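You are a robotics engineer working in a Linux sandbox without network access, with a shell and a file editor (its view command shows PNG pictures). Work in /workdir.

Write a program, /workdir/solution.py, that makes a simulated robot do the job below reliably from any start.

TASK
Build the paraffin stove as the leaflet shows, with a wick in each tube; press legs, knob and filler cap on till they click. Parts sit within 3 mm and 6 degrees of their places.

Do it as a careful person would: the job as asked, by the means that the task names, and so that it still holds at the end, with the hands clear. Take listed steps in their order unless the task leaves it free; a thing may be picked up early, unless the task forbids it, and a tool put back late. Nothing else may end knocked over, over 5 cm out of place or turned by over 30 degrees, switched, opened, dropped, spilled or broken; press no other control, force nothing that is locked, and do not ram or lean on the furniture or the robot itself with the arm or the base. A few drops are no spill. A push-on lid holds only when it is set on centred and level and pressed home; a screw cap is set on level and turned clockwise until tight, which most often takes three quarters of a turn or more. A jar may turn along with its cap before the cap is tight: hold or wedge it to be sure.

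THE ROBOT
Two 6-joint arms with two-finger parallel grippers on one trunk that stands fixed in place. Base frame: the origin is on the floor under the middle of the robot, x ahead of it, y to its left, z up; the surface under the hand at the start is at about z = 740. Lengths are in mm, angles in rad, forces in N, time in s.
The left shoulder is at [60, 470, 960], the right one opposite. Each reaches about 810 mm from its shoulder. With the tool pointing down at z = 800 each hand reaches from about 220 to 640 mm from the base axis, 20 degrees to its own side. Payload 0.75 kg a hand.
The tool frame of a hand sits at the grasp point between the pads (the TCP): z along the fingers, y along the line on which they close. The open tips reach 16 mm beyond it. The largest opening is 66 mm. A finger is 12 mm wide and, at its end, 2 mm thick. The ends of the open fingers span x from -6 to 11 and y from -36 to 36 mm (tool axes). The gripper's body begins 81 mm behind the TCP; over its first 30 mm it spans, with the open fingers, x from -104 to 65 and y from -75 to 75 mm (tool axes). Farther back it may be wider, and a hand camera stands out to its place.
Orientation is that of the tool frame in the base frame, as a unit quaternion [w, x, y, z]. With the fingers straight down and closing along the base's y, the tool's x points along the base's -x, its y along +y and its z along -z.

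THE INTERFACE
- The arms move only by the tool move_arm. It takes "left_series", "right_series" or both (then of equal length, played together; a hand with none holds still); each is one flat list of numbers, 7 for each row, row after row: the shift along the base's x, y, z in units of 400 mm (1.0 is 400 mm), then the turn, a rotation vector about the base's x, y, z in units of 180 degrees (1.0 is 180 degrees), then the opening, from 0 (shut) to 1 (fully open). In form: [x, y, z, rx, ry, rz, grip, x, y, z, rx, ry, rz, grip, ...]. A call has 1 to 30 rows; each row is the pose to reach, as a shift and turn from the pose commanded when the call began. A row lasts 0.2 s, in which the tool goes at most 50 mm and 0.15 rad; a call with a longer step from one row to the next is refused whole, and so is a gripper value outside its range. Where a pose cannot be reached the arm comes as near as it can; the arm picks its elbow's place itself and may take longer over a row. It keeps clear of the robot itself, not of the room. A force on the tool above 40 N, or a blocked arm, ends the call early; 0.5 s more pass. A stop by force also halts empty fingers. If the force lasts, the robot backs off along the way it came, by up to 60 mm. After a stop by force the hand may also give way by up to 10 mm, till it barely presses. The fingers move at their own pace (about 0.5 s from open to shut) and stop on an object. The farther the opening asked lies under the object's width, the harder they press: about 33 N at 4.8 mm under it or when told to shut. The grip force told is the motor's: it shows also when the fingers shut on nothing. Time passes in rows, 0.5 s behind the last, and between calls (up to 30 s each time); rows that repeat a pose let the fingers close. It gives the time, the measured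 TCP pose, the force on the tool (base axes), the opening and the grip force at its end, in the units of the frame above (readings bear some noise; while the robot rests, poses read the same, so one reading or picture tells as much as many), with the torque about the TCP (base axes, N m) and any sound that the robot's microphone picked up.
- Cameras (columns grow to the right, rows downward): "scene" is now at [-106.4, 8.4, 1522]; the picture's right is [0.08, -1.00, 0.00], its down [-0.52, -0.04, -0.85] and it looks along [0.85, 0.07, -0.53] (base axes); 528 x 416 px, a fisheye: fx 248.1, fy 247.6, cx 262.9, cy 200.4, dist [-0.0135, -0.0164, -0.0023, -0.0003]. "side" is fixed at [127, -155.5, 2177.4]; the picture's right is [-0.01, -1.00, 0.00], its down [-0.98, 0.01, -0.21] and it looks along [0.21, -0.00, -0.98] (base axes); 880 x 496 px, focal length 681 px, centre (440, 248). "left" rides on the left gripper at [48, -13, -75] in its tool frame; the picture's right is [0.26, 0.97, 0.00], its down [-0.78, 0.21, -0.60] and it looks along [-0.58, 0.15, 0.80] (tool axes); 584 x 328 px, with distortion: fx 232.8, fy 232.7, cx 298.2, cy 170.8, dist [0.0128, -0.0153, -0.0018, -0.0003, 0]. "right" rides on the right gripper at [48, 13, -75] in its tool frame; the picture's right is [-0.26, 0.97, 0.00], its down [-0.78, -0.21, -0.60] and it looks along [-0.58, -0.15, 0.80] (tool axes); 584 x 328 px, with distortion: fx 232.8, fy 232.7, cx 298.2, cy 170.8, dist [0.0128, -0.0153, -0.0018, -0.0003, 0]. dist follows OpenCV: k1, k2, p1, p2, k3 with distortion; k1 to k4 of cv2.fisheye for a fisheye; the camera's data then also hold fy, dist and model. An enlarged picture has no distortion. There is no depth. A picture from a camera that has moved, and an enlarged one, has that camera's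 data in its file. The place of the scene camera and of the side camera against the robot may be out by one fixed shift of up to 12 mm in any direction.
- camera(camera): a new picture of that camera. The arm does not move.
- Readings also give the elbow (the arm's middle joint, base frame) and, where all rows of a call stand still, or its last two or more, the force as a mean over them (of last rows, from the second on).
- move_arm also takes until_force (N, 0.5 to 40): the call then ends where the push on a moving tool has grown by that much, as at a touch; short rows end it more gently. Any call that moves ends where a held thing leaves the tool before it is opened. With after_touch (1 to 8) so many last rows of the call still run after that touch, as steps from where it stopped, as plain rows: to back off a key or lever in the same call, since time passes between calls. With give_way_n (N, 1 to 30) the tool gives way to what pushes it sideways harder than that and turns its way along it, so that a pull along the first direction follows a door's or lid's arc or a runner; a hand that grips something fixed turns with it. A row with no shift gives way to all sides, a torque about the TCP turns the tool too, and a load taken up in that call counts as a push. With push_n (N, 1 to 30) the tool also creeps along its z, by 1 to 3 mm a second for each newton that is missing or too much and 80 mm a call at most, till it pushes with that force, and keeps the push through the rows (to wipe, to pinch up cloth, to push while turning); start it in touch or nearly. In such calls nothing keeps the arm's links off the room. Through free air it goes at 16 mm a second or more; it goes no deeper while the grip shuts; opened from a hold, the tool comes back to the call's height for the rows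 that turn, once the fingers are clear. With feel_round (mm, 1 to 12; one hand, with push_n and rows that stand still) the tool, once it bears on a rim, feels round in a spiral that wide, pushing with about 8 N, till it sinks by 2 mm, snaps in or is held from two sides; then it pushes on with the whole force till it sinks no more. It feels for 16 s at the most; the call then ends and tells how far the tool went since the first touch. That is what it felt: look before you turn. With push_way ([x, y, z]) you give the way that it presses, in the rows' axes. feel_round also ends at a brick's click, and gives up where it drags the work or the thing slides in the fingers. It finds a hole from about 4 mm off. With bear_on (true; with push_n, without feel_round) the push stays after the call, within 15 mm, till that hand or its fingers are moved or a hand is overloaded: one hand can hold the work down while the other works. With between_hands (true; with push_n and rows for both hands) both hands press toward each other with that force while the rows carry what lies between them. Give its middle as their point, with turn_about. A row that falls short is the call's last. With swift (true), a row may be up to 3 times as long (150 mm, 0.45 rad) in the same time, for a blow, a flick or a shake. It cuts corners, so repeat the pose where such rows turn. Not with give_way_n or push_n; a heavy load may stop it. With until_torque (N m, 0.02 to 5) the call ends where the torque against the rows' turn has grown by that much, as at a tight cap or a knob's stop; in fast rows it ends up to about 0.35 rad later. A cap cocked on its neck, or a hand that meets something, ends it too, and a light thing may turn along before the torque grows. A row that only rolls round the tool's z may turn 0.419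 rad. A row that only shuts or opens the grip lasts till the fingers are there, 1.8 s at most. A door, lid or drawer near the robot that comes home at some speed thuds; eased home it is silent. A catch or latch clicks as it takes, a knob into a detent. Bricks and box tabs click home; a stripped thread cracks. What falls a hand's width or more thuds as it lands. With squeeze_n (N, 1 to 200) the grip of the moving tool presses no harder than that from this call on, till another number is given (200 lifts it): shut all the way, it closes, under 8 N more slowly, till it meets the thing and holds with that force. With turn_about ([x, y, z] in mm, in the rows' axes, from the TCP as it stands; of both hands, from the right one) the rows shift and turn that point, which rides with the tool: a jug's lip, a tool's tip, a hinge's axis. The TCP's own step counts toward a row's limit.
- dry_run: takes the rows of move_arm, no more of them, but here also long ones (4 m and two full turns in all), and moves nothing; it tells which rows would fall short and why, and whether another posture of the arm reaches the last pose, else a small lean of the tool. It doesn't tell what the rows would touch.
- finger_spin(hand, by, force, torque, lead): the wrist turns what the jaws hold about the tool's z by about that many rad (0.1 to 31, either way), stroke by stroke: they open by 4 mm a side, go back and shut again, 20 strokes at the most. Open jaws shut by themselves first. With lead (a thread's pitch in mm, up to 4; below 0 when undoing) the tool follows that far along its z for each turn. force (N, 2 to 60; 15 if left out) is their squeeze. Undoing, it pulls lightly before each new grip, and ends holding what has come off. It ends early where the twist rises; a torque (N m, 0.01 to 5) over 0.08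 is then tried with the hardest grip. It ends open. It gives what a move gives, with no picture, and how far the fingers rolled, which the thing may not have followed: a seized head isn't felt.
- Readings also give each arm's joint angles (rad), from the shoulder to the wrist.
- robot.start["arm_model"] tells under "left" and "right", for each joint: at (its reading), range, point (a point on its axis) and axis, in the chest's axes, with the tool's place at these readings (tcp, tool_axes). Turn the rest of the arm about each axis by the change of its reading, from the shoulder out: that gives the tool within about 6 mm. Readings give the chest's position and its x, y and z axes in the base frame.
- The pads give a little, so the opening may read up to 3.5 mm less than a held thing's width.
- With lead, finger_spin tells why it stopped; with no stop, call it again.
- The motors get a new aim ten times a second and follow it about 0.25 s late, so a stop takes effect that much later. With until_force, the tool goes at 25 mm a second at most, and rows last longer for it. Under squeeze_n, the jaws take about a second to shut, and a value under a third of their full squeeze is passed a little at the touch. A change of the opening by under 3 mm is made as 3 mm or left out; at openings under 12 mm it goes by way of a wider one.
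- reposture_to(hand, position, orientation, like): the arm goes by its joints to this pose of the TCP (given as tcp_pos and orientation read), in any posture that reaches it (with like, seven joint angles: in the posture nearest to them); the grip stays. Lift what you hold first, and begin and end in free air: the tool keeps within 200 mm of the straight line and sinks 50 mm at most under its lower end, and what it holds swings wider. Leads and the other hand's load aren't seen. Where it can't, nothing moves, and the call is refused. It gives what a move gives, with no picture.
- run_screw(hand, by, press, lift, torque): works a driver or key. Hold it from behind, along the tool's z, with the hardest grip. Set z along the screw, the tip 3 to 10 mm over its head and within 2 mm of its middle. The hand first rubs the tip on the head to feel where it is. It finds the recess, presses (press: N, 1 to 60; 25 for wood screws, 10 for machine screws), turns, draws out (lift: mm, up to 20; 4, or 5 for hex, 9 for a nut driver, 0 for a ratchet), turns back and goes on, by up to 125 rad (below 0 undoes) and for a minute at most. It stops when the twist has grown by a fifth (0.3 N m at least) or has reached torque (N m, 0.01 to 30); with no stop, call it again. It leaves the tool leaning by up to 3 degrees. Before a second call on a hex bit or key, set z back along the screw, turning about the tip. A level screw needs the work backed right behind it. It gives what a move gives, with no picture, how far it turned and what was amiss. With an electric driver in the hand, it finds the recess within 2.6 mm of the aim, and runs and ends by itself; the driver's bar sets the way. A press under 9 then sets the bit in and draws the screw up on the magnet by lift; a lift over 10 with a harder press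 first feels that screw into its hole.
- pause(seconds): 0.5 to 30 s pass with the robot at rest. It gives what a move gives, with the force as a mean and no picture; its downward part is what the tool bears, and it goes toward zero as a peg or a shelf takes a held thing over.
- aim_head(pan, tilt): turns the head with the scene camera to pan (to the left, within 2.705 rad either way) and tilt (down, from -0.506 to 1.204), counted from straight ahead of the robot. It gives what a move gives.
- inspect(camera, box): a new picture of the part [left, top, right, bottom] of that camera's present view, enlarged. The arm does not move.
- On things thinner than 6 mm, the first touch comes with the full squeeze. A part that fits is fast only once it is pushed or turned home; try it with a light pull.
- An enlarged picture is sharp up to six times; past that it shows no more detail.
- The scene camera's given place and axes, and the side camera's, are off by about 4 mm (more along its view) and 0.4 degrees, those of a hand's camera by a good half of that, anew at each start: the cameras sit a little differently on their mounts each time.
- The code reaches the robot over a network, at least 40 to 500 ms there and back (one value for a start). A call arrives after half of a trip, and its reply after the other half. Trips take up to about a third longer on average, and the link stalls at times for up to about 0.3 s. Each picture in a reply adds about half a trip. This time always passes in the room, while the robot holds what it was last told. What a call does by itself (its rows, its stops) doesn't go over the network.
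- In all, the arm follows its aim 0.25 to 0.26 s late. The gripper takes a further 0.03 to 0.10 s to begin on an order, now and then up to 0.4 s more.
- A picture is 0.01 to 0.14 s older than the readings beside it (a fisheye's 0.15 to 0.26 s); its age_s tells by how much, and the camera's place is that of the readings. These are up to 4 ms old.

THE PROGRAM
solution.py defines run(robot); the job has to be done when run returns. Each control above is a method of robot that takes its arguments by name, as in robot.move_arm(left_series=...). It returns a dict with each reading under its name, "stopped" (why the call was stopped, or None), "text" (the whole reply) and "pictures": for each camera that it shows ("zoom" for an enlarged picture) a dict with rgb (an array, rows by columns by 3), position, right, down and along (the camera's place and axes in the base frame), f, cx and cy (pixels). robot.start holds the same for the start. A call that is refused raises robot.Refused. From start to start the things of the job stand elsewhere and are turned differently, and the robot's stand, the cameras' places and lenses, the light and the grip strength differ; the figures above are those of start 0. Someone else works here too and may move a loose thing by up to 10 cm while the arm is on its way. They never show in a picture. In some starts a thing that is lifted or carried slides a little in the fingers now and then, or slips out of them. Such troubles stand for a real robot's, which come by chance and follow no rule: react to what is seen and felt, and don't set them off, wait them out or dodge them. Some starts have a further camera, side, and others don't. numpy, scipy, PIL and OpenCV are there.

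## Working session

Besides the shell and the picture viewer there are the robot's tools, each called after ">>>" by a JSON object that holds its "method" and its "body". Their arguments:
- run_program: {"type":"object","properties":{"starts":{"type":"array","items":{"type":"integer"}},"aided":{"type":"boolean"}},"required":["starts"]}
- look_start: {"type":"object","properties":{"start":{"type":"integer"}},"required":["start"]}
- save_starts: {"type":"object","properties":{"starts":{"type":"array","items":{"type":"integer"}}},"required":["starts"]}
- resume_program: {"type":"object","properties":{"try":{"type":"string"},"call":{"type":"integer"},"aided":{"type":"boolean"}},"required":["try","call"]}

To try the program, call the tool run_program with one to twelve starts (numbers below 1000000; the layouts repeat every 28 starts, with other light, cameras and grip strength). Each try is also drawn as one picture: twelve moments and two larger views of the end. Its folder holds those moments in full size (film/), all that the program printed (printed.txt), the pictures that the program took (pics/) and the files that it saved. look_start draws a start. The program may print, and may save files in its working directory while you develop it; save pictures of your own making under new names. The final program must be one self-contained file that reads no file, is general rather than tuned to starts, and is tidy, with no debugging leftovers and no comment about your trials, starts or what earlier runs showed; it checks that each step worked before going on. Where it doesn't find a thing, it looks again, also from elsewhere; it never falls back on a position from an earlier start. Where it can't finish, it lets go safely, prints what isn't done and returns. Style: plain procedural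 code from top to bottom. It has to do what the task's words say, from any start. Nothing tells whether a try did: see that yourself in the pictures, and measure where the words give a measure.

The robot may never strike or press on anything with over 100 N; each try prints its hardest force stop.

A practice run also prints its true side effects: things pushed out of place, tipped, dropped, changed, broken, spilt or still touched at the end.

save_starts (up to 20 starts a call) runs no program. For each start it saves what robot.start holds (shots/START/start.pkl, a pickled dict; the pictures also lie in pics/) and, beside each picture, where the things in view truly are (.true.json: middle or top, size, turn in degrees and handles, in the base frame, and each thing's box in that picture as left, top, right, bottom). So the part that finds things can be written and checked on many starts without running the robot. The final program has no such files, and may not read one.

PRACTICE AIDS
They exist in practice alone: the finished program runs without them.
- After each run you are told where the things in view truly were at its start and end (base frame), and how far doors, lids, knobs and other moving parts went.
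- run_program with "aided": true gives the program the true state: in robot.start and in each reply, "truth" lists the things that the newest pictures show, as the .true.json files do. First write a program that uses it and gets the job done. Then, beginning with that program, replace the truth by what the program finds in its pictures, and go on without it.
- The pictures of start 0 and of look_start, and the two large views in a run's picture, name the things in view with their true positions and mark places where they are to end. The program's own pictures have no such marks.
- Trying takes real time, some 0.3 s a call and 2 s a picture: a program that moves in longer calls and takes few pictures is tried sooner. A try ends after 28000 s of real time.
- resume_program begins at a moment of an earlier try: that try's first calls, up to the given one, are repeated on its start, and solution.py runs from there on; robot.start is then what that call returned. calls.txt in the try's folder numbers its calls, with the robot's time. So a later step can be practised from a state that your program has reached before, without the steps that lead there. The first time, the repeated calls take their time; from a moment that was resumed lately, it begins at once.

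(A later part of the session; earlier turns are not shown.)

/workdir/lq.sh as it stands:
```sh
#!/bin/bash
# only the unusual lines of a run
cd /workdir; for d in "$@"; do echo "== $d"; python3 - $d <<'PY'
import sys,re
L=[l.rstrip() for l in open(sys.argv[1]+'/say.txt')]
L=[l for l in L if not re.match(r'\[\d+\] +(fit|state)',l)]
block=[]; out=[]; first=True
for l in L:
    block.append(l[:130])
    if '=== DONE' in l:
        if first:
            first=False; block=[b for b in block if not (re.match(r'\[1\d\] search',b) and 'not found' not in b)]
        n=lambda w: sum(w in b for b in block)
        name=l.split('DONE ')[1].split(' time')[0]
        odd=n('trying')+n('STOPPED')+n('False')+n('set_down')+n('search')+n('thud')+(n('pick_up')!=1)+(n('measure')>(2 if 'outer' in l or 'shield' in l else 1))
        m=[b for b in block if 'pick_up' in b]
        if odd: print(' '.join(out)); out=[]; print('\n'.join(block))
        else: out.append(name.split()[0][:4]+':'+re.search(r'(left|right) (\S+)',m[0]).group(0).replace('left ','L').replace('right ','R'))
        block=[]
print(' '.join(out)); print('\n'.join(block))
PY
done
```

>>> {"method": "run_program", "body": {"starts": [36,38,40,42,44,45,46,49,51,52,53,54]}}

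```text
start 36: the program ran to its end; ended at 1151 s after 699 calls; force stops 0; side effects: none; picture: runs/030_start36/film.png
truly, at the start (base frame, mm): stove tank middle [490.0, 28.0, 819.0], turned -91.0 degrees; glass fibre wick middle [334.0, 366.0, 793.0], turned -91.0 degrees; glass fibre wick middle [333.0, 330.0, 793.0], turned -91.0 degrees; glass fibre wick middle [333.0, 294.0, 793.0], turned -91.0 degrees; glass fibre wick middle [332.0, 258.0, 793.0], turned -91.0 degrees; glass fibre wick middle [379.0, 365.0, 793.0], turned -91.0 degrees; glass fibre wick middle [378.0, 329.0, 793.0], turned -91.0 degrees; glass fibre wick middle [378.0, 293.0, 793.0], turned -91.0 degrees; glass fibre wick middle [377.0, 257.0, 793.0], turned -91.0 degrees; inner sleeve middle [424.0, -168.0, 794.0], turned 10.0 degrees; outer sleeve middle [367.0, -330.0, 797.0], turned 113.0 degrees; wind shield middle [594.0, -206.0, 798.0], turned -6.0 degrees; flame spreader middle [329.0, -169.0, 766.0], turned -91.0 degrees; pot stand middle [523.0, 282.0, 775.0], turned -91.0 degrees; stove leg middle [331.0, 206.0, 840.0], turned -91.0 degrees; stove leg middle [330.0, 166.0, 840.0], turned -91.0 degrees
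truly, at the end (base frame, mm): stove tank middle [490.0, 28.0, 819.0], turned -91.0 degrees; glass fibre wick middle [528.0, 13.0, 855.0], turned -129.0 degrees; glass fibre wick middle [508.0, 63.0, 855.0], turned -93.0 degrees; glass fibre wick middle [478.0, 64.0, 855.0], turned -79.0 degrees; glass fibre wick middle [456.0, 14.0, 855.0], turned -109.0 degrees; glass fibre wick middle [528.0, 42.0, 855.0], turned -89.0 degrees; glass fibre wick middle [506.0, -8.0, 855.0], turned -72.0 degrees; glass fibre wick middle [477.0, -8.0, 855.0], turned -84.0 degrees; glass fibre wick middle [457.0, 43.0, 855.0], turned -33.0 degrees; outer sleeve middle [493.0, 28.0, 923.0], turned -127.0 degrees; wind shield middle [492.0, 27.0, 924.0], turned -11.0 degrees; flame spreader middle [494.0, 28.0, 969.0], turned -63.0 degrees; pot stand middle [492.0, 28.0, 991.0], turned -91.0 degrees; stove leg middle [581.0, 26.0, 903.0], turned -49.0 degrees; stove leg middle [450.0, 105.0, 903.0], turned -75.0 degrees; stove leg middle [447.0, -47.0, 903.0], turned -108.0 degrees
trying again: the outer sleeve has slipped out of the fingers
trying again: the outer sleeve cannot be gripped where it is
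trying again: the outer sleeve cannot be gripped where it is
trying again: the outer sleeve cannot be gripped where it is
trying again: the outer sleeve cannot be gripped where it is
trying again: the flame spreader has slipped out of the fingers
the stove is built

start 38: the program ran to its end; ended at 1218 s after 800 calls; force stops 3, the hardest at 42 N; side effects: none; picture: runs/030_start38/film.png
truly, at the start (base frame, mm): stove tank middle [492.0, -64.0, 819.0], turned -91.0 degrees; glass fibre wick middle [333.0, 273.0, 793.0], turned -91.0 degrees; glass fibre wick middle [333.0, 237.0, 793.0], turned -91.0 degrees; glass fibre wick middle [333.0, 201.0, 793.0], turned -91.0 degrees; glass fibre wick middle [332.0, 165.0, 793.0], turned -91.0 degrees; glass fibre wick middle [378.0, 272.0, 793.0], turned -91.0 degrees; glass fibre wick middle [378.0, 236.0, 793.0], turned -91.0 degrees; glass fibre wick middle [378.0, 200.0, 793.0], turned -91.0 degrees; glass fibre wick middle [377.0, 164.0, 793.0], turned -91.0 degrees; inner sleeve middle [405.0, -253.0, 794.0], turned -124.0 degrees; outer sleeve middle [319.0, -385.0, 797.0], turned 37.0 degrees; wind shield middle [572.0, -360.0, 798.0], turned 10.0 degrees; flame spreader middle [298.0, -204.0, 766.0], turned 7.0 degrees; pot stand middle [523.0, 191.0, 775.0], turned -91.0 degrees; stove leg middle [332.0, 113.0, 840.0], turned -91.0 degrees; stove leg middle [331.0, 73.0, 840.0], turned -91.0 degrees
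truly, at the end (base frame, mm): stove tank middle [493.0, -65.0, 819.0], turned -91.0 degrees; glass fibre wick middle [532.0, -51.0, 855.0], turned -62.0 degrees; glass fibre wick middle [511.0, -30.0, 855.0], turned -79.0 degrees; glass fibre wick middle [482.0, -29.0, 855.0], turned -74.0 degrees; glass fibre wick middle [460.0, -50.0, 855.0], turned -122.0 degrees; glass fibre wick middle [531.0, -80.0, 855.0], turned -67.0 degrees; glass fibre wick middle [510.0, -102.0, 855.0], turned -62.0 degrees; glass fibre wick middle [480.0, -101.0, 855.0], turned -63.0 degrees; glass fibre wick middle [460.0, -79.0, 855.0], turned -56.0 degrees; inner sleeve middle [496.0, -65.0, 920.0], turned -139.0 degrees; outer sleeve middle [497.0, -65.0, 923.0], turned 48.0 degrees; wind shield middle [496.0, -66.0, 924.0], turned 22.0 degrees; flame spreader middle [496.0, -65.0, 969.0], turned -39.0 degrees; pot stand middle [496.0, -65.0, 991.0], turned 149.0 degrees; stove leg middle [453.0, 11.0, 903.0], turned -68.0 degrees; stove leg middle [451.0, -141.0, 903.0], turned -114.0 degrees
trying again: the filler cap does not go home
trying again: the filler cap does not go home
trying again: the filler cap does not go home
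trying again: the knob is no longer where it was
the stove is built

start 40: the program ran to its end; ended at 1415 s after 828 calls; force stops 5, the hardest at 46 N; side effects: none; picture: runs/030_start40/film.png
truly, at the start (base frame, mm): stove tank middle [485.0, -63.0, 819.0], turned -89.0 degrees; glass fibre wick middle [314.0, 268.0, 793.0], turned -89.0 degrees; glass fibre wick middle [315.0, 232.0, 793.0], turned -89.0 degrees; glass fibre wick middle [316.0, 196.0, 793.0], turned -89.0 degrees; glass fibre wick middle [317.0, 160.0, 793.0], turned -89.0 degrees; glass fibre wick middle [359.0, 269.0, 793.0], turned -89.0 degrees; glass fibre wick middle [360.0, 233.0, 793.0], turned -89.0 degrees; glass fibre wick middle [361.0, 197.0, 793.0], turned -89.0 degrees; glass fibre wick middle [362.0, 161.0, 793.0], turned -89.0 degrees; inner sleeve middle [422.0, -240.0, 794.0], turned -89.0 degrees; outer sleeve middle [440.0, -397.0, 797.0], turned 117.0 degrees; wind shield middle [637.0, -291.0, 797.0], turned 82.0 degrees; flame spreader middle [289.0, -279.0, 766.0], turned -64.0 degrees; pot stand middle [506.0, 192.0, 775.0], turned -89.0 degrees; stove leg middle [318.0, 108.0, 840.0], turned -89.0 degrees; stove leg middle [319.0, 68.0, 840.0], turned -89.0 degrees
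truly, at the end (base frame, mm): stove tank middle [483.0, -64.0, 819.0], turned -88.0 degrees; glass fibre wick middle [521.0, -49.0, 855.0], turned -68.0 degrees; glass fibre wick middle [499.0, -29.0, 855.0], turned -53.0 degrees; glass fibre wick middle [470.0, -30.0, 855.0], turned -57.0 degrees; glass fibre wick middle [450.0, -51.0, 855.0], turned -121.0 degrees; glass fibre wick middle [522.0, -78.0, 855.0], turned -65.0 degrees; glass fibre wick middle [503.0, -99.0, 855.0], turned -60.0 degrees; glass fibre wick middle [473.0, -100.0, 855.0], turned -52.0 degrees; glass fibre wick middle [451.0, -81.0, 855.0], turned -57.0 degrees; inner sleeve middle [485.0, -64.0, 920.0], turned -60.0 degrees; outer sleeve middle [485.0, -64.0, 923.0], turned 162.0 degrees; wind shield middle [486.0, -65.0, 924.0], turned 102.0 degrees; flame spreader middle [484.0, -63.0, 969.0], turned -94.0 degrees; pot stand middle [486.0, -64.0, 991.0], turned 152.0 degrees; stove leg middle [439.0, 10.0, 903.0], turned -69.0 degrees; stove leg middle [445.0, -142.0, 903.0], turned -122.0 degrees
trying again: the filler cap does not go home
trying again: the filler cap does not go home
trying again: the filler cap has shifted in the fingers
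trying again: the outer sleeve is no longer where it was
the stove is built

start 42: the program ran to its end; ended at 1014 s after 675 calls; force stops 0; side effects: none; picture: runs/030_start42/film.png
truly, at the start (base frame, mm): stove tank middle [529.0, 42.0, 819.0], turned -89.0 degrees; glass fibre wick middle [359.0, 373.0, 793.0], turned -89.0 degrees; glass fibre wick middle [360.0, 337.0, 793.0], turned -89.0 degrees; glass fibre wick middle [361.0, 301.0, 793.0], turned -89.0 degrees; glass fibre wick middle [362.0, 265.0, 793.0], turned -89.0 degrees; glass fibre wick middle [404.0, 374.0, 793.0], turned -89.0 degrees; glass fibre wick middle [405.0, 338.0, 793.0], turned -89.0 degrees; glass fibre wick middle [406.0, 302.0, 793.0], turned -89.0 degrees; glass fibre wick middle [407.0, 266.0, 793.0], turned -89.0 degrees; inner sleeve middle [466.0, -135.0, 794.0], turned -89.0 degrees; outer sleeve middle [509.0, -337.0, 797.0], turned 106.0 degrees; wind shield middle [686.0, -237.0, 797.0], turned -59.0 degrees; flame spreader middle [377.0, -162.0, 766.0], turned -89.0 degrees; pot stand middle [551.0, 298.0, 775.0], turned -89.0 degrees; stove leg middle [363.0, 213.0, 840.0], turned -89.0 degrees; stove leg middle [364.0, 173.0, 840.0], turned -89.0 degrees
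truly, at the end (base frame, mm): stove tank middle [530.0, 44.0, 819.0], turned -89.0 degrees; glass fibre wick middle [570.0, 29.0, 855.0], turned -56.0 degrees; glass fibre wick middle [547.0, 79.0, 855.0], turned -90.0 degrees; glass fibre wick middle [518.0, 80.0, 855.0], turned -83.0 degrees; glass fibre wick middle [497.0, 29.0, 855.0], turned -104.0 degrees; glass fibre wick middle [568.0, 60.0, 855.0], turned -85.0 degrees; glass fibre wick middle [549.0, 8.0, 855.0], turned -69.0 degrees; glass fibre wick middle [520.0, 8.0, 855.0], turned -81.0 degrees; glass fibre wick middle [497.0, 58.0, 855.0], turned -43.0 degrees; inner sleeve middle [534.0, 44.0, 920.0], turned -29.0 degrees; outer sleeve middle [533.0, 43.0, 923.0], turned -175.0 degrees; wind shield middle [532.0, 44.0, 924.0], turned -32.0 degrees; flame spreader middle [534.0, 44.0, 969.0], turned -119.0 degrees; pot stand middle [532.0, 44.0, 991.0], turned 151.0 degrees; stove leg middle [621.0, 45.0, 903.0], turned -39.0 degrees; stove leg middle [488.0, 119.0, 903.0], turned -79.0 degrees
the stove is built

start 44: the program ran to its end; ended at 977 s after 696 calls; force stops 0; side effects: none; picture: runs/030_start44/film.png
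truly, at the start (base frame, mm): stove tank middle [522.0, -55.0, 819.0], turned -91.0 degrees; glass fibre wick middle [364.0, 283.0, 793.0], turned -91.0 degrees; glass fibre wick middle [364.0, 247.0, 793.0], turned -91.0 degrees; glass fibre wick middle [363.0, 211.0, 793.0], turned -91.0 degrees; glass fibre wick middle [363.0, 175.0, 793.0], turned -91.0 degrees; glass fibre wick middle [409.0, 282.0, 793.0], turned -91.0 degrees; glass fibre wick middle [409.0, 246.0, 793.0], turned -91.0 degrees; glass fibre wick middle [408.0, 210.0, 793.0], turned -91.0 degrees; glass fibre wick middle [408.0, 174.0, 793.0], turned -91.0 degrees; inner sleeve middle [453.0, -229.0, 794.0], turned -91.0 degrees; outer sleeve middle [381.0, -397.0, 797.0], turned 22.0 degrees; wind shield middle [600.0, -339.0, 798.0], turned -148.0 degrees; flame spreader middle [362.0, -252.0, 766.0], turned -91.0 degrees; pot stand middle [553.0, 200.0, 775.0], turned -91.0 degrees; stove leg middle [362.0, 123.0, 840.0], turned -91.0 degrees; stove leg middle [362.0, 83.0, 840.0], turned -91.0 degrees
truly, at the end (base frame, mm): stove tank middle [523.0, -54.0, 819.0], turned -91.0 degrees; glass fibre wick middle [562.0, -39.0, 855.0], turned -72.0 degrees; glass fibre wick middle [542.0, -19.0, 855.0], turned -73.0 degrees; glass fibre wick middle [512.0, -19.0, 855.0], turned -71.0 degrees; glass fibre wick middle [490.0, -39.0, 855.0], turned -53.0 degrees; glass fibre wick middle [562.0, -70.0, 855.0], turned -43.0 degrees; glass fibre wick middle [540.0, -90.0, 855.0], turned -58.0 degrees; glass fibre wick middle [511.0, -89.0, 855.0], turned -69.0 degrees; glass fibre wick middle [491.0, -68.0, 855.0], turned -60.0 degrees; inner sleeve middle [527.0, -55.0, 920.0], turned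 -105.0 degrees; outer sleeve middle [526.0, -53.0, 923.0], turned 82.0 degrees; wind shield middle [525.0, -54.0, 924.0], turned -114.0 degrees; flame spreader middle [528.0, -55.0, 969.0], turned -121.0 degrees; pot stand middle [526.0, -54.0, 991.0], turned 148.0 degrees; stove leg middle [484.0, 23.0, 903.0], turned -72.0 degrees; stove leg middle [481.0, -129.0, 903.0], turned -114.0 degrees
trying again: the pot stand lies otherwise than it seemed
the stove is built

start 45: the program ran to its end; ended at 1016 s after 684 calls; force stops 0; side effects: none; picture: runs/030_start45/film.png
truly, at the start (base frame, mm): stove tank middle [485.0, -71.0, 819.0], turned -92.0 degrees; glass fibre wick middle [332.0, 268.0, 793.0], turned -92.0 degrees; glass fibre wick middle [331.0, 232.0, 793.0], turned -92.0 degrees; glass fibre wick middle [330.0, 196.0, 793.0], turned -92.0 degrees; glass fibre wick middle [329.0, 160.0, 793.0], turned -92.0 degrees; glass fibre wick middle [377.0, 267.0, 793.0], turned -92.0 degrees; glass fibre wick middle [376.0, 231.0, 793.0], turned -92.0 degrees; glass fibre wick middle [375.0, 195.0, 793.0], turned -92.0 degrees; glass fibre wick middle [374.0, 159.0, 793.0], turned -92.0 degrees; inner sleeve middle [414.0, -244.0, 794.0], turned -92.0 degrees; outer sleeve middle [334.0, -381.0, 797.0], turned 17.0 degrees; wind shield middle [609.0, -325.0, 798.0], turned 98.0 degrees; flame spreader middle [323.0, -267.0, 766.0], turned -92.0 degrees; pot stand middle [520.0, 183.0, 775.0], turned -92.0 degrees; stove leg middle [328.0, 108.0, 840.0], turned -92.0 degrees; stove leg middle [327.0, 68.0, 840.0], turned -92.0 degrees
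truly, at the end (base frame, mm): stove tank middle [485.0, -72.0, 819.0], turned -91.0 degrees; glass fibre wick middle [523.0, -87.0, 855.0], turned -63.0 degrees; glass fibre wick middle [502.0, -109.0, 855.0], turned -50.0 degrees; glass fibre wick middle [472.0, -107.0, 855.0], turned -73.0 degrees; glass fibre wick middle [452.0, -86.0, 855.0], turned -56.0 degrees; glass fibre wick middle [523.0, -58.0, 855.0], turned -71.0 degrees; glass fibre wick middle [503.0, -37.0, 855.0], turned -68.0 degrees; glass fibre wick middle [473.0, -36.0, 855.0], turned -86.0 degrees; glass fibre wick middle [453.0, -57.0, 855.0], turned -63.0 degrees; inner sleeve middle [489.0, -72.0, 920.0], turned -61.0 degrees; outer sleeve middle [488.0, -71.0, 923.0], turned 14.0 degrees; wind shield middle [488.0, -72.0, 924.0], turned 131.0 degrees; flame spreader middle [488.0, -72.0, 969.0], turned -121.0 degrees; pot stand middle [487.0, -73.0, 991.0], turned -91.0 degrees; stove leg middle [445.0, 5.0, 903.0], turned -66.0 degrees; stove leg middle [443.0, -148.0, 903.0], turned -126.0 degrees
the stove is built

start 46: the program ran to its end; ended at 658 s after 455 calls; force stops 0; side effects: none; picture: runs/030_start46/film.png
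truly, at the start (base frame, mm): stove tank middle [542.0, 42.0, 819.0], turned -91.0 degrees; glass fibre wick middle [385.0, 379.0, 793.0], turned -91.0 degrees; glass fibre wick middle [384.0, 343.0, 793.0], turned -91.0 degrees; glass fibre wick middle [384.0, 307.0, 793.0], turned -91.0 degrees; glass fibre wick middle [383.0, 271.0, 793.0], turned -91.0 degrees; glass fibre wick middle [430.0, 378.0, 793.0], turned -91.0 degrees; glass fibre wick middle [429.0, 342.0, 793.0], turned -91.0 degrees; glass fibre wick middle [429.0, 306.0, 793.0], turned -91.0 degrees; glass fibre wick middle [428.0, 270.0, 793.0], turned -91.0 degrees; inner sleeve middle [508.0, -165.0, 794.0], turned 173.0 degrees; outer sleeve middle [385.0, -287.0, 797.0], turned 1.0 degrees; wind shield middle [645.0, -199.0, 798.0], turned -94.0 degrees; flame spreader middle [382.0, -156.0, 766.0], turned -91.0 degrees; pot stand middle [574.0, 296.0, 775.0], turned -91.0 degrees; stove leg middle [383.0, 219.0, 840.0], turned -91.0 degrees; stove leg middle [382.0, 179.0, 840.0], turned -91.0 degrees
truly, at the end (base frame, mm): stove tank middle [542.0, 42.0, 819.0], turned -91.0 degrees; glass fibre wick middle [580.0, 27.0, 855.0], turned -76.0 degrees; glass fibre wick middle [560.0, 78.0, 855.0], turned -89.0 degrees; glass fibre wick middle [530.0, 78.0, 855.0], turned -95.0 degrees; glass fibre wick middle [508.0, 27.0, 855.0], turned -106.0 degrees; glass fibre wick middle [580.0, 56.0, 855.0], turned -84.0 degrees; glass fibre wick middle [559.0, 6.0, 855.0], turned -69.0 degrees; glass fibre wick middle [529.0, 6.0, 855.0], turned -80.0 degrees; glass fibre wick middle [509.0, 56.0, 855.0], turned -48.0 degrees; inner sleeve middle [544.0, 42.0, 920.0], turned -141.0 degrees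; outer sleeve middle [486.0, -132.0, 797.0], turned 19.0 degrees; wind shield middle [645.0, -199.0, 798.0], turned -94.0 degrees; flame spreader middle [382.0, -156.0, 766.0], turned -91.0 degrees; pot stand middle [574.0, 296.0, 775.0], turned -91.0 degrees; stove leg middle [383.0, 219.0, 840.0], turned -91.0 degrees; stove leg middle [382.0, 179.0, 840.0], turned -91.0 degrees
stopped: row 2 steps farther than a row can; nothing moved; not fitted: outer sleeve, wind shield, flame spreader, leg, leg, leg, pot stand

start 49: the program ran to its end; ended at 1206 s after 699 calls; force stops 0; side effects: none; picture: runs/030_start49/film.png
truly, at the start (base frame, mm): stove tank middle [489.0, 35.0, 819.0], turned -90.0 degrees; glass fibre wick middle [327.0, 370.0, 793.0], turned -90.0 degrees; glass fibre wick middle [327.0, 334.0, 793.0], turned -90.0 degrees; glass fibre wick middle [327.0, 298.0, 793.0], turned -90.0 degrees; glass fibre wick middle [327.0, 262.0, 793.0], turned -90.0 degrees; glass fibre wick middle [372.0, 370.0, 793.0], turned -90.0 degrees; glass fibre wick middle [372.0, 334.0, 793.0], turned -90.0 degrees; glass fibre wick middle [372.0, 298.0, 793.0], turned -90.0 degrees; glass fibre wick middle [372.0, 262.0, 793.0], turned -90.0 degrees; inner sleeve middle [406.0, -156.0, 794.0], turned 158.0 degrees; outer sleeve middle [381.0, -314.0, 797.0], turned -173.0 degrees; wind shield middle [605.0, -206.0, 798.0], turned -148.0 degrees; flame spreader middle [278.0, -157.0, 763.0], turned -49.0 degrees; pot stand middle [517.0, 290.0, 775.0], turned -90.0 degrees; stove leg middle [327.0, 210.0, 840.0], turned -90.0 degrees; stove leg middle [327.0, 170.0, 840.0], turned -90.0 degrees
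truly, at the end (base frame, mm): stove tank middle [445.0, 65.0, 819.0], turned -91.0 degrees; glass fibre wick middle [483.0, 50.0, 855.0], turned -109.0 degrees; glass fibre wick middle [463.0, 101.0, 855.0], turned -112.0 degrees; glass fibre wick middle [434.0, 102.0, 855.0], turned -85.0 degrees; glass fibre wick middle [412.0, 52.0, 855.0], turned -99.0 degrees; glass fibre wick middle [484.0, 79.0, 855.0], turned -107.0 degrees; glass fibre wick middle [461.0, 30.0, 855.0], turned -79.0 degrees; glass fibre wick middle [432.0, 31.0, 855.0], turned -99.0 degrees; glass fibre wick middle [413.0, 81.0, 855.0], turned -41.0 degrees; inner sleeve middle [448.0, 66.0, 920.0], turned -159.0 degrees; outer sleeve middle [449.0, 65.0, 923.0], turned -89.0 degrees; wind shield middle [449.0, 66.0, 924.0], turned -140.0 degrees; flame spreader middle [448.0, 67.0, 969.0], turned -3.0 degrees; pot stand middle [450.0, 65.0, 991.0], turned -91.0 degrees; stove leg middle [536.0, 63.0, 903.0], turned -81.0 degrees; stove leg middle [406.0, 143.0, 903.0], turned -75.0 degrees
trying again: the left arm could not be calibrated
the stove is built

start 51: the program ran to its end; ended at 1025 s after 704 calls; force stops 1, the hardest at 50 N; side effects: none; picture: runs/030_start51/film.png
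truly, at the start (base frame, mm): stove tank middle [480.0, 28.0, 819.0], turned -92.0 degrees; glass fibre wick middle [330.0, 369.0, 793.0], turned -92.0 degrees; glass fibre wick middle [329.0, 333.0, 793.0], turned -92.0 degrees; glass fibre wick middle [327.0, 297.0, 793.0], turned -92.0 degrees; glass fibre wick middle [326.0, 261.0, 793.0], turned -92.0 degrees; glass fibre wick middle [375.0, 367.0, 793.0], turned -92.0 degrees; glass fibre wick middle [374.0, 331.0, 793.0], turned -92.0 degrees; glass fibre wick middle [372.0, 295.0, 793.0], turned -92.0 degrees; glass fibre wick middle [371.0, 260.0, 793.0], turned -92.0 degrees; inner sleeve middle [406.0, -144.0, 794.0], turned -92.0 degrees; outer sleeve middle [395.0, -337.0, 797.0], turned 180.0 degrees; wind shield middle [606.0, -213.0, 798.0], turned 108.0 degrees; flame spreader middle [316.0, -166.0, 766.0], turned -92.0 degrees; pot stand middle [517.0, 282.0, 775.0], turned -92.0 degrees; stove leg middle [324.0, 209.0, 840.0], turned -92.0 degrees; stove leg middle [323.0, 169.0, 840.0], turned -92.0 degrees
truly, at the end (base frame, mm): stove tank middle [480.0, 29.0, 819.0], turned -92.0 degrees; glass fibre wick middle [517.0, 13.0, 855.0], turned -120.0 degrees; glass fibre wick middle [496.0, -7.0, 855.0], turned -80.0 degrees; glass fibre wick middle [467.0, -6.0, 855.0], turned -91.0 degrees; glass fibre wick middle [446.0, 15.0, 855.0], turned -99.0 degrees; glass fibre wick middle [519.0, 42.0, 855.0], turned -95.0 degrees; glass fibre wick middle [499.0, 64.0, 855.0], turned -98.0 degrees; glass fibre wick middle [469.0, 65.0, 855.0], turned -89.0 degrees; glass fibre wick middle [447.0, 45.0, 855.0], turned -46.0 degrees; inner sleeve middle [483.0, 29.0, 920.0], turned -79.0 degrees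; outer sleeve middle [484.0, 28.0, 923.0], turned -112.0 degrees; wind shield middle [482.0, 29.0, 924.0], turned 114.0 degrees; flame spreader middle [483.0, 29.0, 969.0], turned -136.0 degrees; pot stand middle [483.0, 30.0, 991.0], turned -92.0 degrees; stove leg middle [571.0, 25.0, 903.0], turned -122.0 degrees; stove leg middle [442.0, 106.0, 903.0], turned -75.0 degrees
the stove is built

start 52: the program ran to its end; ended at 989 s after 709 calls; force stops 0; side effects: none; picture: runs/030_start52/film.png
truly, at the start (base frame, mm): stove tank middle [528.0, -2.0, 819.0], turned -92.0 degrees; glass fibre wick middle [377.0, 338.0, 793.0], turned -92.0 degrees; glass fibre wick middle [376.0, 302.0, 793.0], turned -92.0 degrees; glass fibre wick middle [375.0, 266.0, 793.0], turned -92.0 degrees; glass fibre wick middle [373.0, 230.0, 793.0], turned -92.0 degrees; glass fibre wick middle [422.0, 336.0, 793.0], turned -92.0 degrees; glass fibre wick middle [421.0, 300.0, 793.0], turned -92.0 degrees; glass fibre wick middle [420.0, 264.0, 793.0], turned -92.0 degrees; glass fibre wick middle [418.0, 228.0, 793.0], turned -92.0 degrees; inner sleeve middle [456.0, -175.0, 794.0], turned -92.0 degrees; outer sleeve middle [432.0, -304.0, 797.0], turned -92.0 degrees; wind shield middle [619.0, -260.0, 798.0], turned -81.0 degrees; flame spreader middle [324.0, -127.0, 766.0], turned 127.0 degrees; pot stand middle [564.0, 252.0, 775.0], turned -92.0 degrees; stove leg middle [372.0, 178.0, 840.0], turned -92.0 degrees; stove leg middle [371.0, 138.0, 840.0], turned -92.0 degrees
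truly, at the end (base frame, mm): stove tank middle [529.0, -2.0, 819.0], turned -92.0 degrees; glass fibre wick middle [567.0, -19.0, 855.0], turned -54.0 degrees; glass fibre wick middle [545.0, -39.0, 855.0], turned -68.0 degrees; glass fibre wick middle [517.0, 34.0, 855.0], turned -74.0 degrees; glass fibre wick middle [496.0, -17.0, 855.0], turned -43.0 degrees; glass fibre wick middle [568.0, 11.0, 855.0], turned -72.0 degrees; glass fibre wick middle [547.0, 33.0, 855.0], turned -85.0 degrees; glass fibre wick middle [516.0, -38.0, 855.0], turned -53.0 degrees; glass fibre wick middle [497.0, 13.0, 855.0], turned -56.0 degrees; inner sleeve middle [532.0, -2.0, 920.0], turned -63.0 degrees; outer sleeve middle [532.0, -2.0, 923.0], turned -26.0 degrees; wind shield middle [532.0, -3.0, 924.0], turned -31.0 degrees; flame spreader middle [533.0, -2.0, 969.0], turned -162.0 degrees; pot stand middle [532.0, -3.0, 991.0], turned 148.0 degrees; stove leg middle [490.0, 75.0, 903.0], turned -92.0 degrees; stove leg middle [485.0, -77.0, 903.0], turned -100.0 degrees
trying again: the flame spreader is no longer where it was
the stove is built

start 53: the program ran to its end; ended at 1049 s after 672 calls; force stops 0; side effects: none; picture: runs/030_start53/film.png
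truly, at the start (base frame, mm): stove tank middle [494.0, -71.0, 819.0], turned -91.0 degrees; glass fibre wick middle [336.0, 266.0, 793.0], turned -91.0 degrees; glass fibre wick middle [335.0, 230.0, 793.0], turned -91.0 degrees; glass fibre wick middle [335.0, 194.0, 793.0], turned -91.0 degrees; glass fibre wick middle [335.0, 158.0, 793.0], turned -91.0 degrees; glass fibre wick middle [381.0, 265.0, 793.0], turned -91.0 degrees; glass fibre wick middle [380.0, 229.0, 793.0], turned -91.0 degrees; glass fibre wick middle [380.0, 193.0, 793.0], turned -91.0 degrees; glass fibre wick middle [380.0, 157.0, 793.0], turned -91.0 degrees; inner sleeve middle [464.0, -272.0, 794.0], turned 150.0 degrees; outer sleeve middle [374.0, -424.0, 797.0], turned -125.0 degrees; wind shield middle [619.0, -358.0, 798.0], turned -114.0 degrees; flame spreader middle [335.0, -269.0, 766.0], turned -91.0 degrees; pot stand middle [525.0, 184.0, 775.0], turned -91.0 degrees; stove leg middle [334.0, 106.0, 840.0], turned -91.0 degrees; stove leg middle [334.0, 66.0, 840.0], turned -91.0 degrees
truly, at the end (base frame, mm): stove tank middle [494.0, -71.0, 819.0], turned -91.0 degrees; glass fibre wick middle [511.0, -107.0, 855.0], turned -48.0 degrees; glass fibre wick middle [483.0, -106.0, 855.0], turned -63.0 degrees; glass fibre wick middle [461.0, -85.0, 855.0], turned -53.0 degrees; glass fibre wick middle [532.0, -86.0, 855.0], turned -134.0 degrees; glass fibre wick middle [532.0, -57.0, 855.0], turned -69.0 degrees; glass fibre wick middle [512.0, -35.0, 855.0], turned -73.0 degrees; glass fibre wick middle [483.0, -35.0, 855.0], turned -72.0 degrees; glass fibre wick middle [461.0, -55.0, 855.0], turned -48.0 degrees; inner sleeve middle [497.0, -71.0, 920.0],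 turned 180.0 degrees; outer sleeve middle [497.0, -70.0, 923.0], turned -129.0 degrees; wind shield middle [497.0, -71.0, 924.0], turned -84.0 degrees; flame spreader middle [496.0, -71.0, 969.0], turned -121.0 degrees; pot stand middle [496.0, -71.0, 991.0], turned -91.0 degrees; stove leg middle [454.0, 6.0, 903.0], turned -75.0 degrees; stove leg middle [452.0, -147.0, 903.0], turned -120.0 degrees
the stove is built

start 54: the program ran to its end; ended at 1046 s after 759 calls; force stops 0; side effects: none; picture: runs/030_start54/film.png
truly, at the start (base frame, mm): stove tank middle [530.0, -20.0, 819.0], turned -90.0 degrees; glass fibre wick middle [368.0, 315.0, 793.0], turned -90.0 degrees; glass fibre wick middle [368.0, 279.0, 793.0], turned -90.0 degrees; glass fibre wick middle [368.0, 243.0, 793.0], turned -90.0 degrees; glass fibre wick middle [368.0, 207.0, 793.0], turned -90.0 degrees; glass fibre wick middle [413.0, 315.0, 793.0], turned -90.0 degrees; glass fibre wick middle [413.0, 279.0, 793.0], turned -90.0 degrees; glass fibre wick middle [413.0, 243.0, 793.0], turned -90.0 degrees; glass fibre wick middle [413.0, 207.0, 793.0], turned -90.0 degrees; inner sleeve middle [463.0, -195.0, 794.0], turned -90.0 degrees; outer sleeve middle [361.0, -398.0, 794.0], turned 89.0 degrees; wind shield middle [653.0, -285.0, 798.0], turned 128.0 degrees; flame spreader middle [319.0, -279.0, 763.0], turned -94.0 degrees; pot stand middle [558.0, 235.0, 775.0], turned -90.0 degrees; stove leg middle [368.0, 155.0, 840.0], turned -90.0 degrees; stove leg middle [368.0, 115.0, 840.0], turned -90.0 degrees
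truly, at the end (base frame, mm): stove tank middle [530.0, -19.0, 819.0], turned -90.0 degrees; glass fibre wick middle [569.0, -33.0, 855.0], turned -60.0 degrees; glass fibre wick middle [547.0, 18.0, 855.0], turned -78.0 degrees; glass fibre wick middle [518.0, 18.0, 855.0], turned -85.0 degrees; glass fibre wick middle [497.0, -33.0, 855.0], turned -120.0 degrees; glass fibre wick middle [569.0, -4.0, 855.0], turned -70.0 degrees; glass fibre wick middle [547.0, -54.0, 855.0], turned -61.0 degrees; glass fibre wick middle [517.0, -54.0, 855.0], turned -57.0 degrees; glass fibre wick middle [498.0, -4.0, 855.0], turned -44.0 degrees; inner sleeve middle [533.0, -19.0, 920.0], turned -102.0 degrees; outer sleeve middle [533.0, -18.0, 923.0], turned -169.0 degrees; wind shield middle [532.0, -19.0, 924.0], turned -115.0 degrees; flame spreader middle [533.0, -19.0, 969.0], turned 135.0 degrees; pot stand middle [532.0, -19.0, 991.0], turned 150.0 degrees; stove leg middle [489.0, 57.0, 903.0], turned -60.0 degrees; stove leg middle [489.0, -95.0, 903.0], turned -104.0 degrees
trying again: the wind shield has shifted in the fingers
trying again: the stove is no longer where it was
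trying again: the flame spreader lies otherwise than it seemed
the stove is built
```

```bash
cd /workdir && ./lq.sh runs/030_start46 runs/030_start38 runs/030_start40 runs/030_start36
```

```text
== runs/030_start46
fill:R-7.3 knob:R-3.8 wick:L-3.4 wick:L-1.6 wick:L-2.2 wick:L-1.1 wick:L-2.1 wick:L-0.9 wick:L-1.7
[367] pick_up wick left -1.8 t60d h73 width 6.5 [5.6, -0.5, -2.6]
[381] measure [ 6.12 -2.33 76.46] [-1.1   0.85]
[388] measure [ 1.77 -0.84 79.04] [-0.28  0.27]
[391] enter True [-0.2   0.47 56.25] [ 0.05 -0.  ] [0.9, -0.6, -1.9]
[396] seated True wick [-0.03  0.31 -0.1 ] [-0.13 -0.4 ]
[396] === DONE wick 10 time 580.8 real 964.34
inne:R-1.4
[436] pick_up outer sleeve right -9.4 t50d h83 width 3.7 [1.6, -0.5, -3.5]
[443] measure [ -3.09  -1.48 107.66] [ 0.89 -2.17]
stopped: row 2 steps farther than a row can; nothing moved; not fitted: outer sleeve, wind shield, flame spreader, leg, leg, leg, 
[450] set_down outer sleeve [ 481.46 -136.3   751.81] [-0.  0.  1.]
[452] real time 1087.62 {'reposture_to': 309, 'aim_head': 1, 'camera': 1, 'inspect': 99, 'move_arm': 446} fits 42.53
== runs/030_start38

[109] pick_up filler cap right -4.4 t30u h11 width 28.2 [-0.8, -1.0, -2.8]
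[121] measure [-1.51 -2.36 17.6 ] [1.47 0.2 ]
[123] enter True [ 0.22 -0.19  3.21] [-0.14 -0.02] [-5.7, -1.7, -1.9]
[131] press False [-0.39 -1.02 -2.17] [0.31 0.41]
[137] measure [ 1.24  0.07 23.05] [-0.88 -0.32]
[142] enter True [0.49 0.5  7.51] [-0.45 -0.12] [5.6, 2.9, 0.5]
[150] press False [0.54 0.31 0.71] [0.08 0.01]
trying again: the filler cap does not go home
[162] measure [ 0.17  0.3  21.06] [-0.77  3.84]
[164] enter True [-0.49 -0.29  2.18] [ 0.17 -0.13] [5.5, 2.1, -2.1]
[170] STOPPED move_arm stopped in row 2 (right hand): F 42 N ; the commanded pose is now the measured one
[172] press False [-0.12 -0.07  2.19] [ 0.42 -0.01]
[181] measure [ 0.43 -0.23 21.67] [-0.45  0.04]
[183] enter True [-0.47 -0.25  1.71] [0.14 0.04] [-1.2, 0.4, -2.5]
[189] STOPPED move_arm stopped in row 3 (right hand): F 42 N ; the commanded pose is now the measured one
[191] press False [ 0.31 -0.09  1.88] [ 0.15 -0.17]
trying again: the filler cap does not go home
[204] measure [ 0.25 -1.43 21.25] [-0.15 -0.72]
[207] enter True [ 0.11 -0.38  1.74] [ 0.13 -0.09] [9.1, 3.4, -1.4]
[214] STOPPED move_arm stopped in row 4 (right hand): F 41 N ; the commanded pose is now the measured one
[216] press False [0.76 0.26 1.71] [-0.17 -0.24]
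[223] measure [ 0.21 -0.34 21.3 ] [-0.17 -0.34]
[228] enter True [-0.38 -0.59  4.4 ] [ 0.14 -0.18] [-1.0, -0.4, -1.1]
[236] press False [0.71 0.25 1.42] [-0.2   0.01]
trying again: the filler cap does not go home
[244] set_down filler cap [ 482.54 -398.12  751.79] [ 0. -0.  1.]
[253] pick_up filler cap right -1.7 t20u h11 width 27.9 [-1.0, 0.9, -3.1]
[263] measure [-2.45  0.53 22.65] [-0.15 -2.26]
[267] enter True [-0.5   0.63  7.65] [-0.46 -0.18] [-12.5, -7.2, -1.9]
[270] SOUND heard: snap
[271] press True [-0.03 -0.08 -2.56] [-0.14  0.18]
[273] === DONE filler cap 1 time 418.2 real 898.47

trying again: the knob is no longer where it was
[297] search knob [ 323. -133.  761.] [-0.92  0.38  0.01]
[311] pick_up knob right -5.3 t75d h14 width 17.7 [-2.3, -2.8, -2.6]
[324] measure [-2.84 -1.28 21.72] [2.55 0.16]
[326] enter True [-0.52  0.49  5.64] [ 0.03 -0.02] [-1.5, 0.5, -1.1]
[329] SOUND heard: snap
[330] press True [-0.05  0.36  0.31] [0.11 0.01]
[332] === DONE knob 2 time 513.7 real 1069.52
wick:L-6.5 wick:L-2.6 wick:L-4.9 wick:L-1.2 wick:L-3.3 wick:L-1.0 wick:L-1.8 wick:L-1.0 inne:R-0.1 oute:R-2.3 wind:R-2.9 flam:R0.0 leg:R-4.7 leg:L-0.1 leg:R0.0
[755] pick_up pot stand left -0.2 t0d h-1 width 44.6 [4.1, -3.4, -3.2]
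[773] pick_up pot stand right -1.8 t90d h2 width 2.8 [0.4, 0.7, -0.3]
[783] measure [-0.84 -1.2  21.05] [1.91 0.25]
[786] enter True [0.21 0.72 4.6 ] [-0.14  0.  ] [0.6, 0.3, -2.5]
[791] seated True pot stand [-0.31  0.57 -1.64] [ 0.18 -0.42]
[791] === DONE pot stand 18 time 1206.5 real 2039.56

the stove is built
[797] real time 2047.19 {'reposture_to': 477, 'aim_head': 1, 'camera': 1, 'inspect': 183, 'move_arm': 1119} fits 51.64
== runs/030_start40

[106] pick_up filler cap right -4.7 t20u h11 width 28.2 [-1.3, -1.5, -3.8]
[116] measure [-1.14  0.14 16.17] [ 0.51 -1.81]
[119] enter True [-0.39 -0.14  3.19] [0.02 0.04] [-11.0, -5.7, -2.9]
[126] STOPPED move_arm stopped in row 3 (right hand): F 40 N ; the commanded pose is now the measured one
[128] press False [ 0.42  0.06 -2.07] [0.   0.06]
[138] measure [ 0.82  0.47 26.13] [ 0.32 -0.55]
[140] enter True [-0.24 -0.41  3.98] [0.09 0.17] [-11.9, -5.8, -2.4]
[147] STOPPED move_arm stopped in row 4 (right hand): F 40 N ; the commanded pose is now the measured one
[149] press False [0.58 0.1  0.52] [-0.07 -0.09]
trying again: the filler cap does not go home
[164] measure [-0.29 -0.53 21.66] [-0.47  0.13]
[168] enter True [-0.27 -0.44  2.34] [ 0.1 -0. ] [4.6, 2.4, -1.9]
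[175] STOPPED move_arm stopped in row 3 (right hand): F 44 N ; the commanded pose is now the measured one
[177] press False [ 0.62 -0.06  1.26] [-0.06 -0.07]
[185] measure [ 0.9   0.15 24.84] [0.22 1.87]
[188] enter True [0.49 0.2  3.38] [-0.2   0.23] [6.8, 2.7, -0.9]
[194] STOPPED move_arm stopped in row 2 (right hand): F 40 N ; the commanded pose is now the measured one
[196] press False [0.18 0.12 1.79] [ 0.34 -0.2 ]
trying again: the filler cap does not go home
[207] measure [-1.64  0.67 22.6 ] [1.13 0.49]
[211] enter True [-0.05  2.61  7.31] [-0.21 -0.63] [-0.8, -0.3, -0.2]
[218] STOPPED move_arm stopped in row 3 (right hand): F 46 N ; the commanded pose is now the measured one
[220] press False [-1.46  1.17  1.94] [0.41 0.09]
[228] measure [ 1.75 -1.22 27.2 ] [-2.99 11.23]
[236] measure [ 0.8  -1.14 21.14] [0.5 3.9]
trying again: the filler cap has shifted in the fingers
[247] set_down filler cap [ 366.34 -244.39  766.9 ] [-0.21  0.98 -0.  ]
[255] pick_up filler cap right -3.2 t40u h14 width 27.8 [-0.3, -2.2, -2.3]
[267] measure [ 0.01 -0.05 19.52] [0.47 0.41]
[269] enter True [-0.13 -0.21  1.99] [-0.03 -0.08] [6.8, 3.5, -2.9]
[274] SOUND heard: snap
[275] press True [-0.01 -0.76 -3.52] [-0.2   0.38]
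[277] === DONE filler cap 1 time 472.2 real 865.93

[293] pick_up knob right -17.4 t105u h13 width 17.6 [-0.5, -2.4, -2.9]
[300] set_down knob [ 333.55 -200.13  761.9 ] [-0.58  0.81 -0.  ]
[310] pick_up knob right -3.8 t75d h14 width 17.6 [1.8, 3.8, -0.9]
[321] measure [ 0.26 -0.95 22.78] [0.54 0.28]
[325] enter True [0.45 0.04 7.36] [-0.25 -0.28] [3.4, 1.6, -1.6]
[328] SOUND heard: snap
[329] press True [ 0.15 -0.27 -0.56] [0.04 0.12]
[331] === DONE knob 2 time 571.3 real 1047.15
wick:L-5.7 wick:L-2.1 wick:L-4.3 wick:L-1.3 wick:L-3.0 wick:L-1.1 wick:L-1.8 wick:L-1.1 inne:R0.0
trying again: the outer sleeve is no longer where it was
[594] search outer sleeve [ 527. -358.  798.] [0.02 0.   1.  ]
[602] pick_up outer sleeve right -1.1 t28d h79 width 2.6 [2.9, 1.3, -2.0]
[613] measure [ -0.63   2.09 102.91] [-0.56  0.  ]
[617] measure [-2.18 -1.34 19.75] [-0.26 -0.01]
[621] enter True [2.02 0.37 0.57] [-0.36 -0.18] [-1.0, -1.0, -1.3]
[626] seated True outer sleeve [ 1.01  0.12 -0.04] [0.21 0.02]
[626] === DONE outer sleeve 12 time 1071.4 real 1661.14
wind:R-1.8 flam:R0.1 leg:R-4.1 leg:L-0.1 leg:R0.0
[778] pick_up pot stand left -0.1 t0d h-1 width 44.8 [6.1, -3.5, -3.8]
[796] pick_up pot stand right 0.0 t90d h2 width 2.9 [-0.5, -1.6, 0.5]
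[806] measure [-4.88  0.36 21.11] [1.22 0.73]
[810] enter True [0.23 0.53 2.45] [-0.06  0.15] [0.7, 0.5, -5.9]
[818] seated True pot stand [ 1.34 -0.23 -1.29] [0.21 0.14]
[818] === DONE pot stand 18 time 1402.9 real 2125.34

the stove is built
[824] real time 2133.42 {'reposture_to': 569, 'aim_head': 1, 'camera': 1, 'inspect': 195, 'move_arm': 1087} fits 63.85
== runs/030_start36
fill:R-8.4 knob:R-5.9 wick:L-2.8 wick:L-1.5 wick:L-2.4 wick:L-0.9 wick:L-1.7 wick:L-0.9 wick:L-1.4 wick:L-1.8 inne:R-0.4
[435] pick_up outer sleeve right -5.4 t50d h83 width 3.2 [2.5, -1.4, -3.2]
[438] STOPPED reposture_to stopped (right hand): the held thing left the tool; the commanded pose is now the measured one
trying again: the outer sleeve has slipped out of the fingers
[445] search outer sleeve [ 394. -312.  796.] [ 0. -0.  1.]
trying again: the outer sleeve cannot be gripped where it is
trying again: the outer sleeve cannot be gripped where it is
trying again: the outer sleeve cannot be gripped where it is
trying again: the outer sleeve cannot be gripped where it is
[472] pick_up outer sleeve right -2.7 t50d h83 width 3.3 [-2.1, -2.7, -1.7]
[482] measure [ -0.23  -2.4  102.17] [-0.99 -0.89]
[486] measure [-1.94 -1.57 20.46] [0.24 0.02]
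[490] enter True [2.03 1.45 0.05] [-0.01 -0.47] [8.1, 9.6, 1.9]
[495] seated True outer sleeve [-0.4  -1.63 -0.1 ] [0.32 0.51]
[495] === DONE outer sleeve 12 time 831.7 real 1294.53
wind:R-4.4
[534] pick_up flame spreader right -0.6 t50u h21 width 12.5 [3.1, 3.4, -3.0]
[536] STOPPED reposture_to stopped (right hand): the held thing left the tool; the commanded pose is now the measured one
[536] SOUND heard: thud
trying again: the flame spreader has slipped out of the fingers
[546] search flame spreader [ 517. -124.  766.] [-0.01  0.    1.  ]
[561] pick_up flame spreader right -0.4 t60d h21 width 12.5 [3.0, 3.9, -2.3]
[572] measure [ 1.92  1.78 13.94] [ 0.02 -0.52]
[575] enter True [-0.19 -0.32  1.03] [-0.03  0.03] [-0.1, 1.0, 0.0]
[580] seated True flame spreader [ 0.14 -0.86  0.53] [-0.13  0.12]
[580] === DONE flame spreader 14 time 960.7 real 1472.92
leg:L-6.7 leg:L1.2 leg:R-0.1 pot:L-8.0
the stove is built
[694] real time 1739.28 {'reposture_to': 473, 'aim_head': 1, 'camera': 1, 'inspect': 172, 'move_arm': 761} fits 82.95
```

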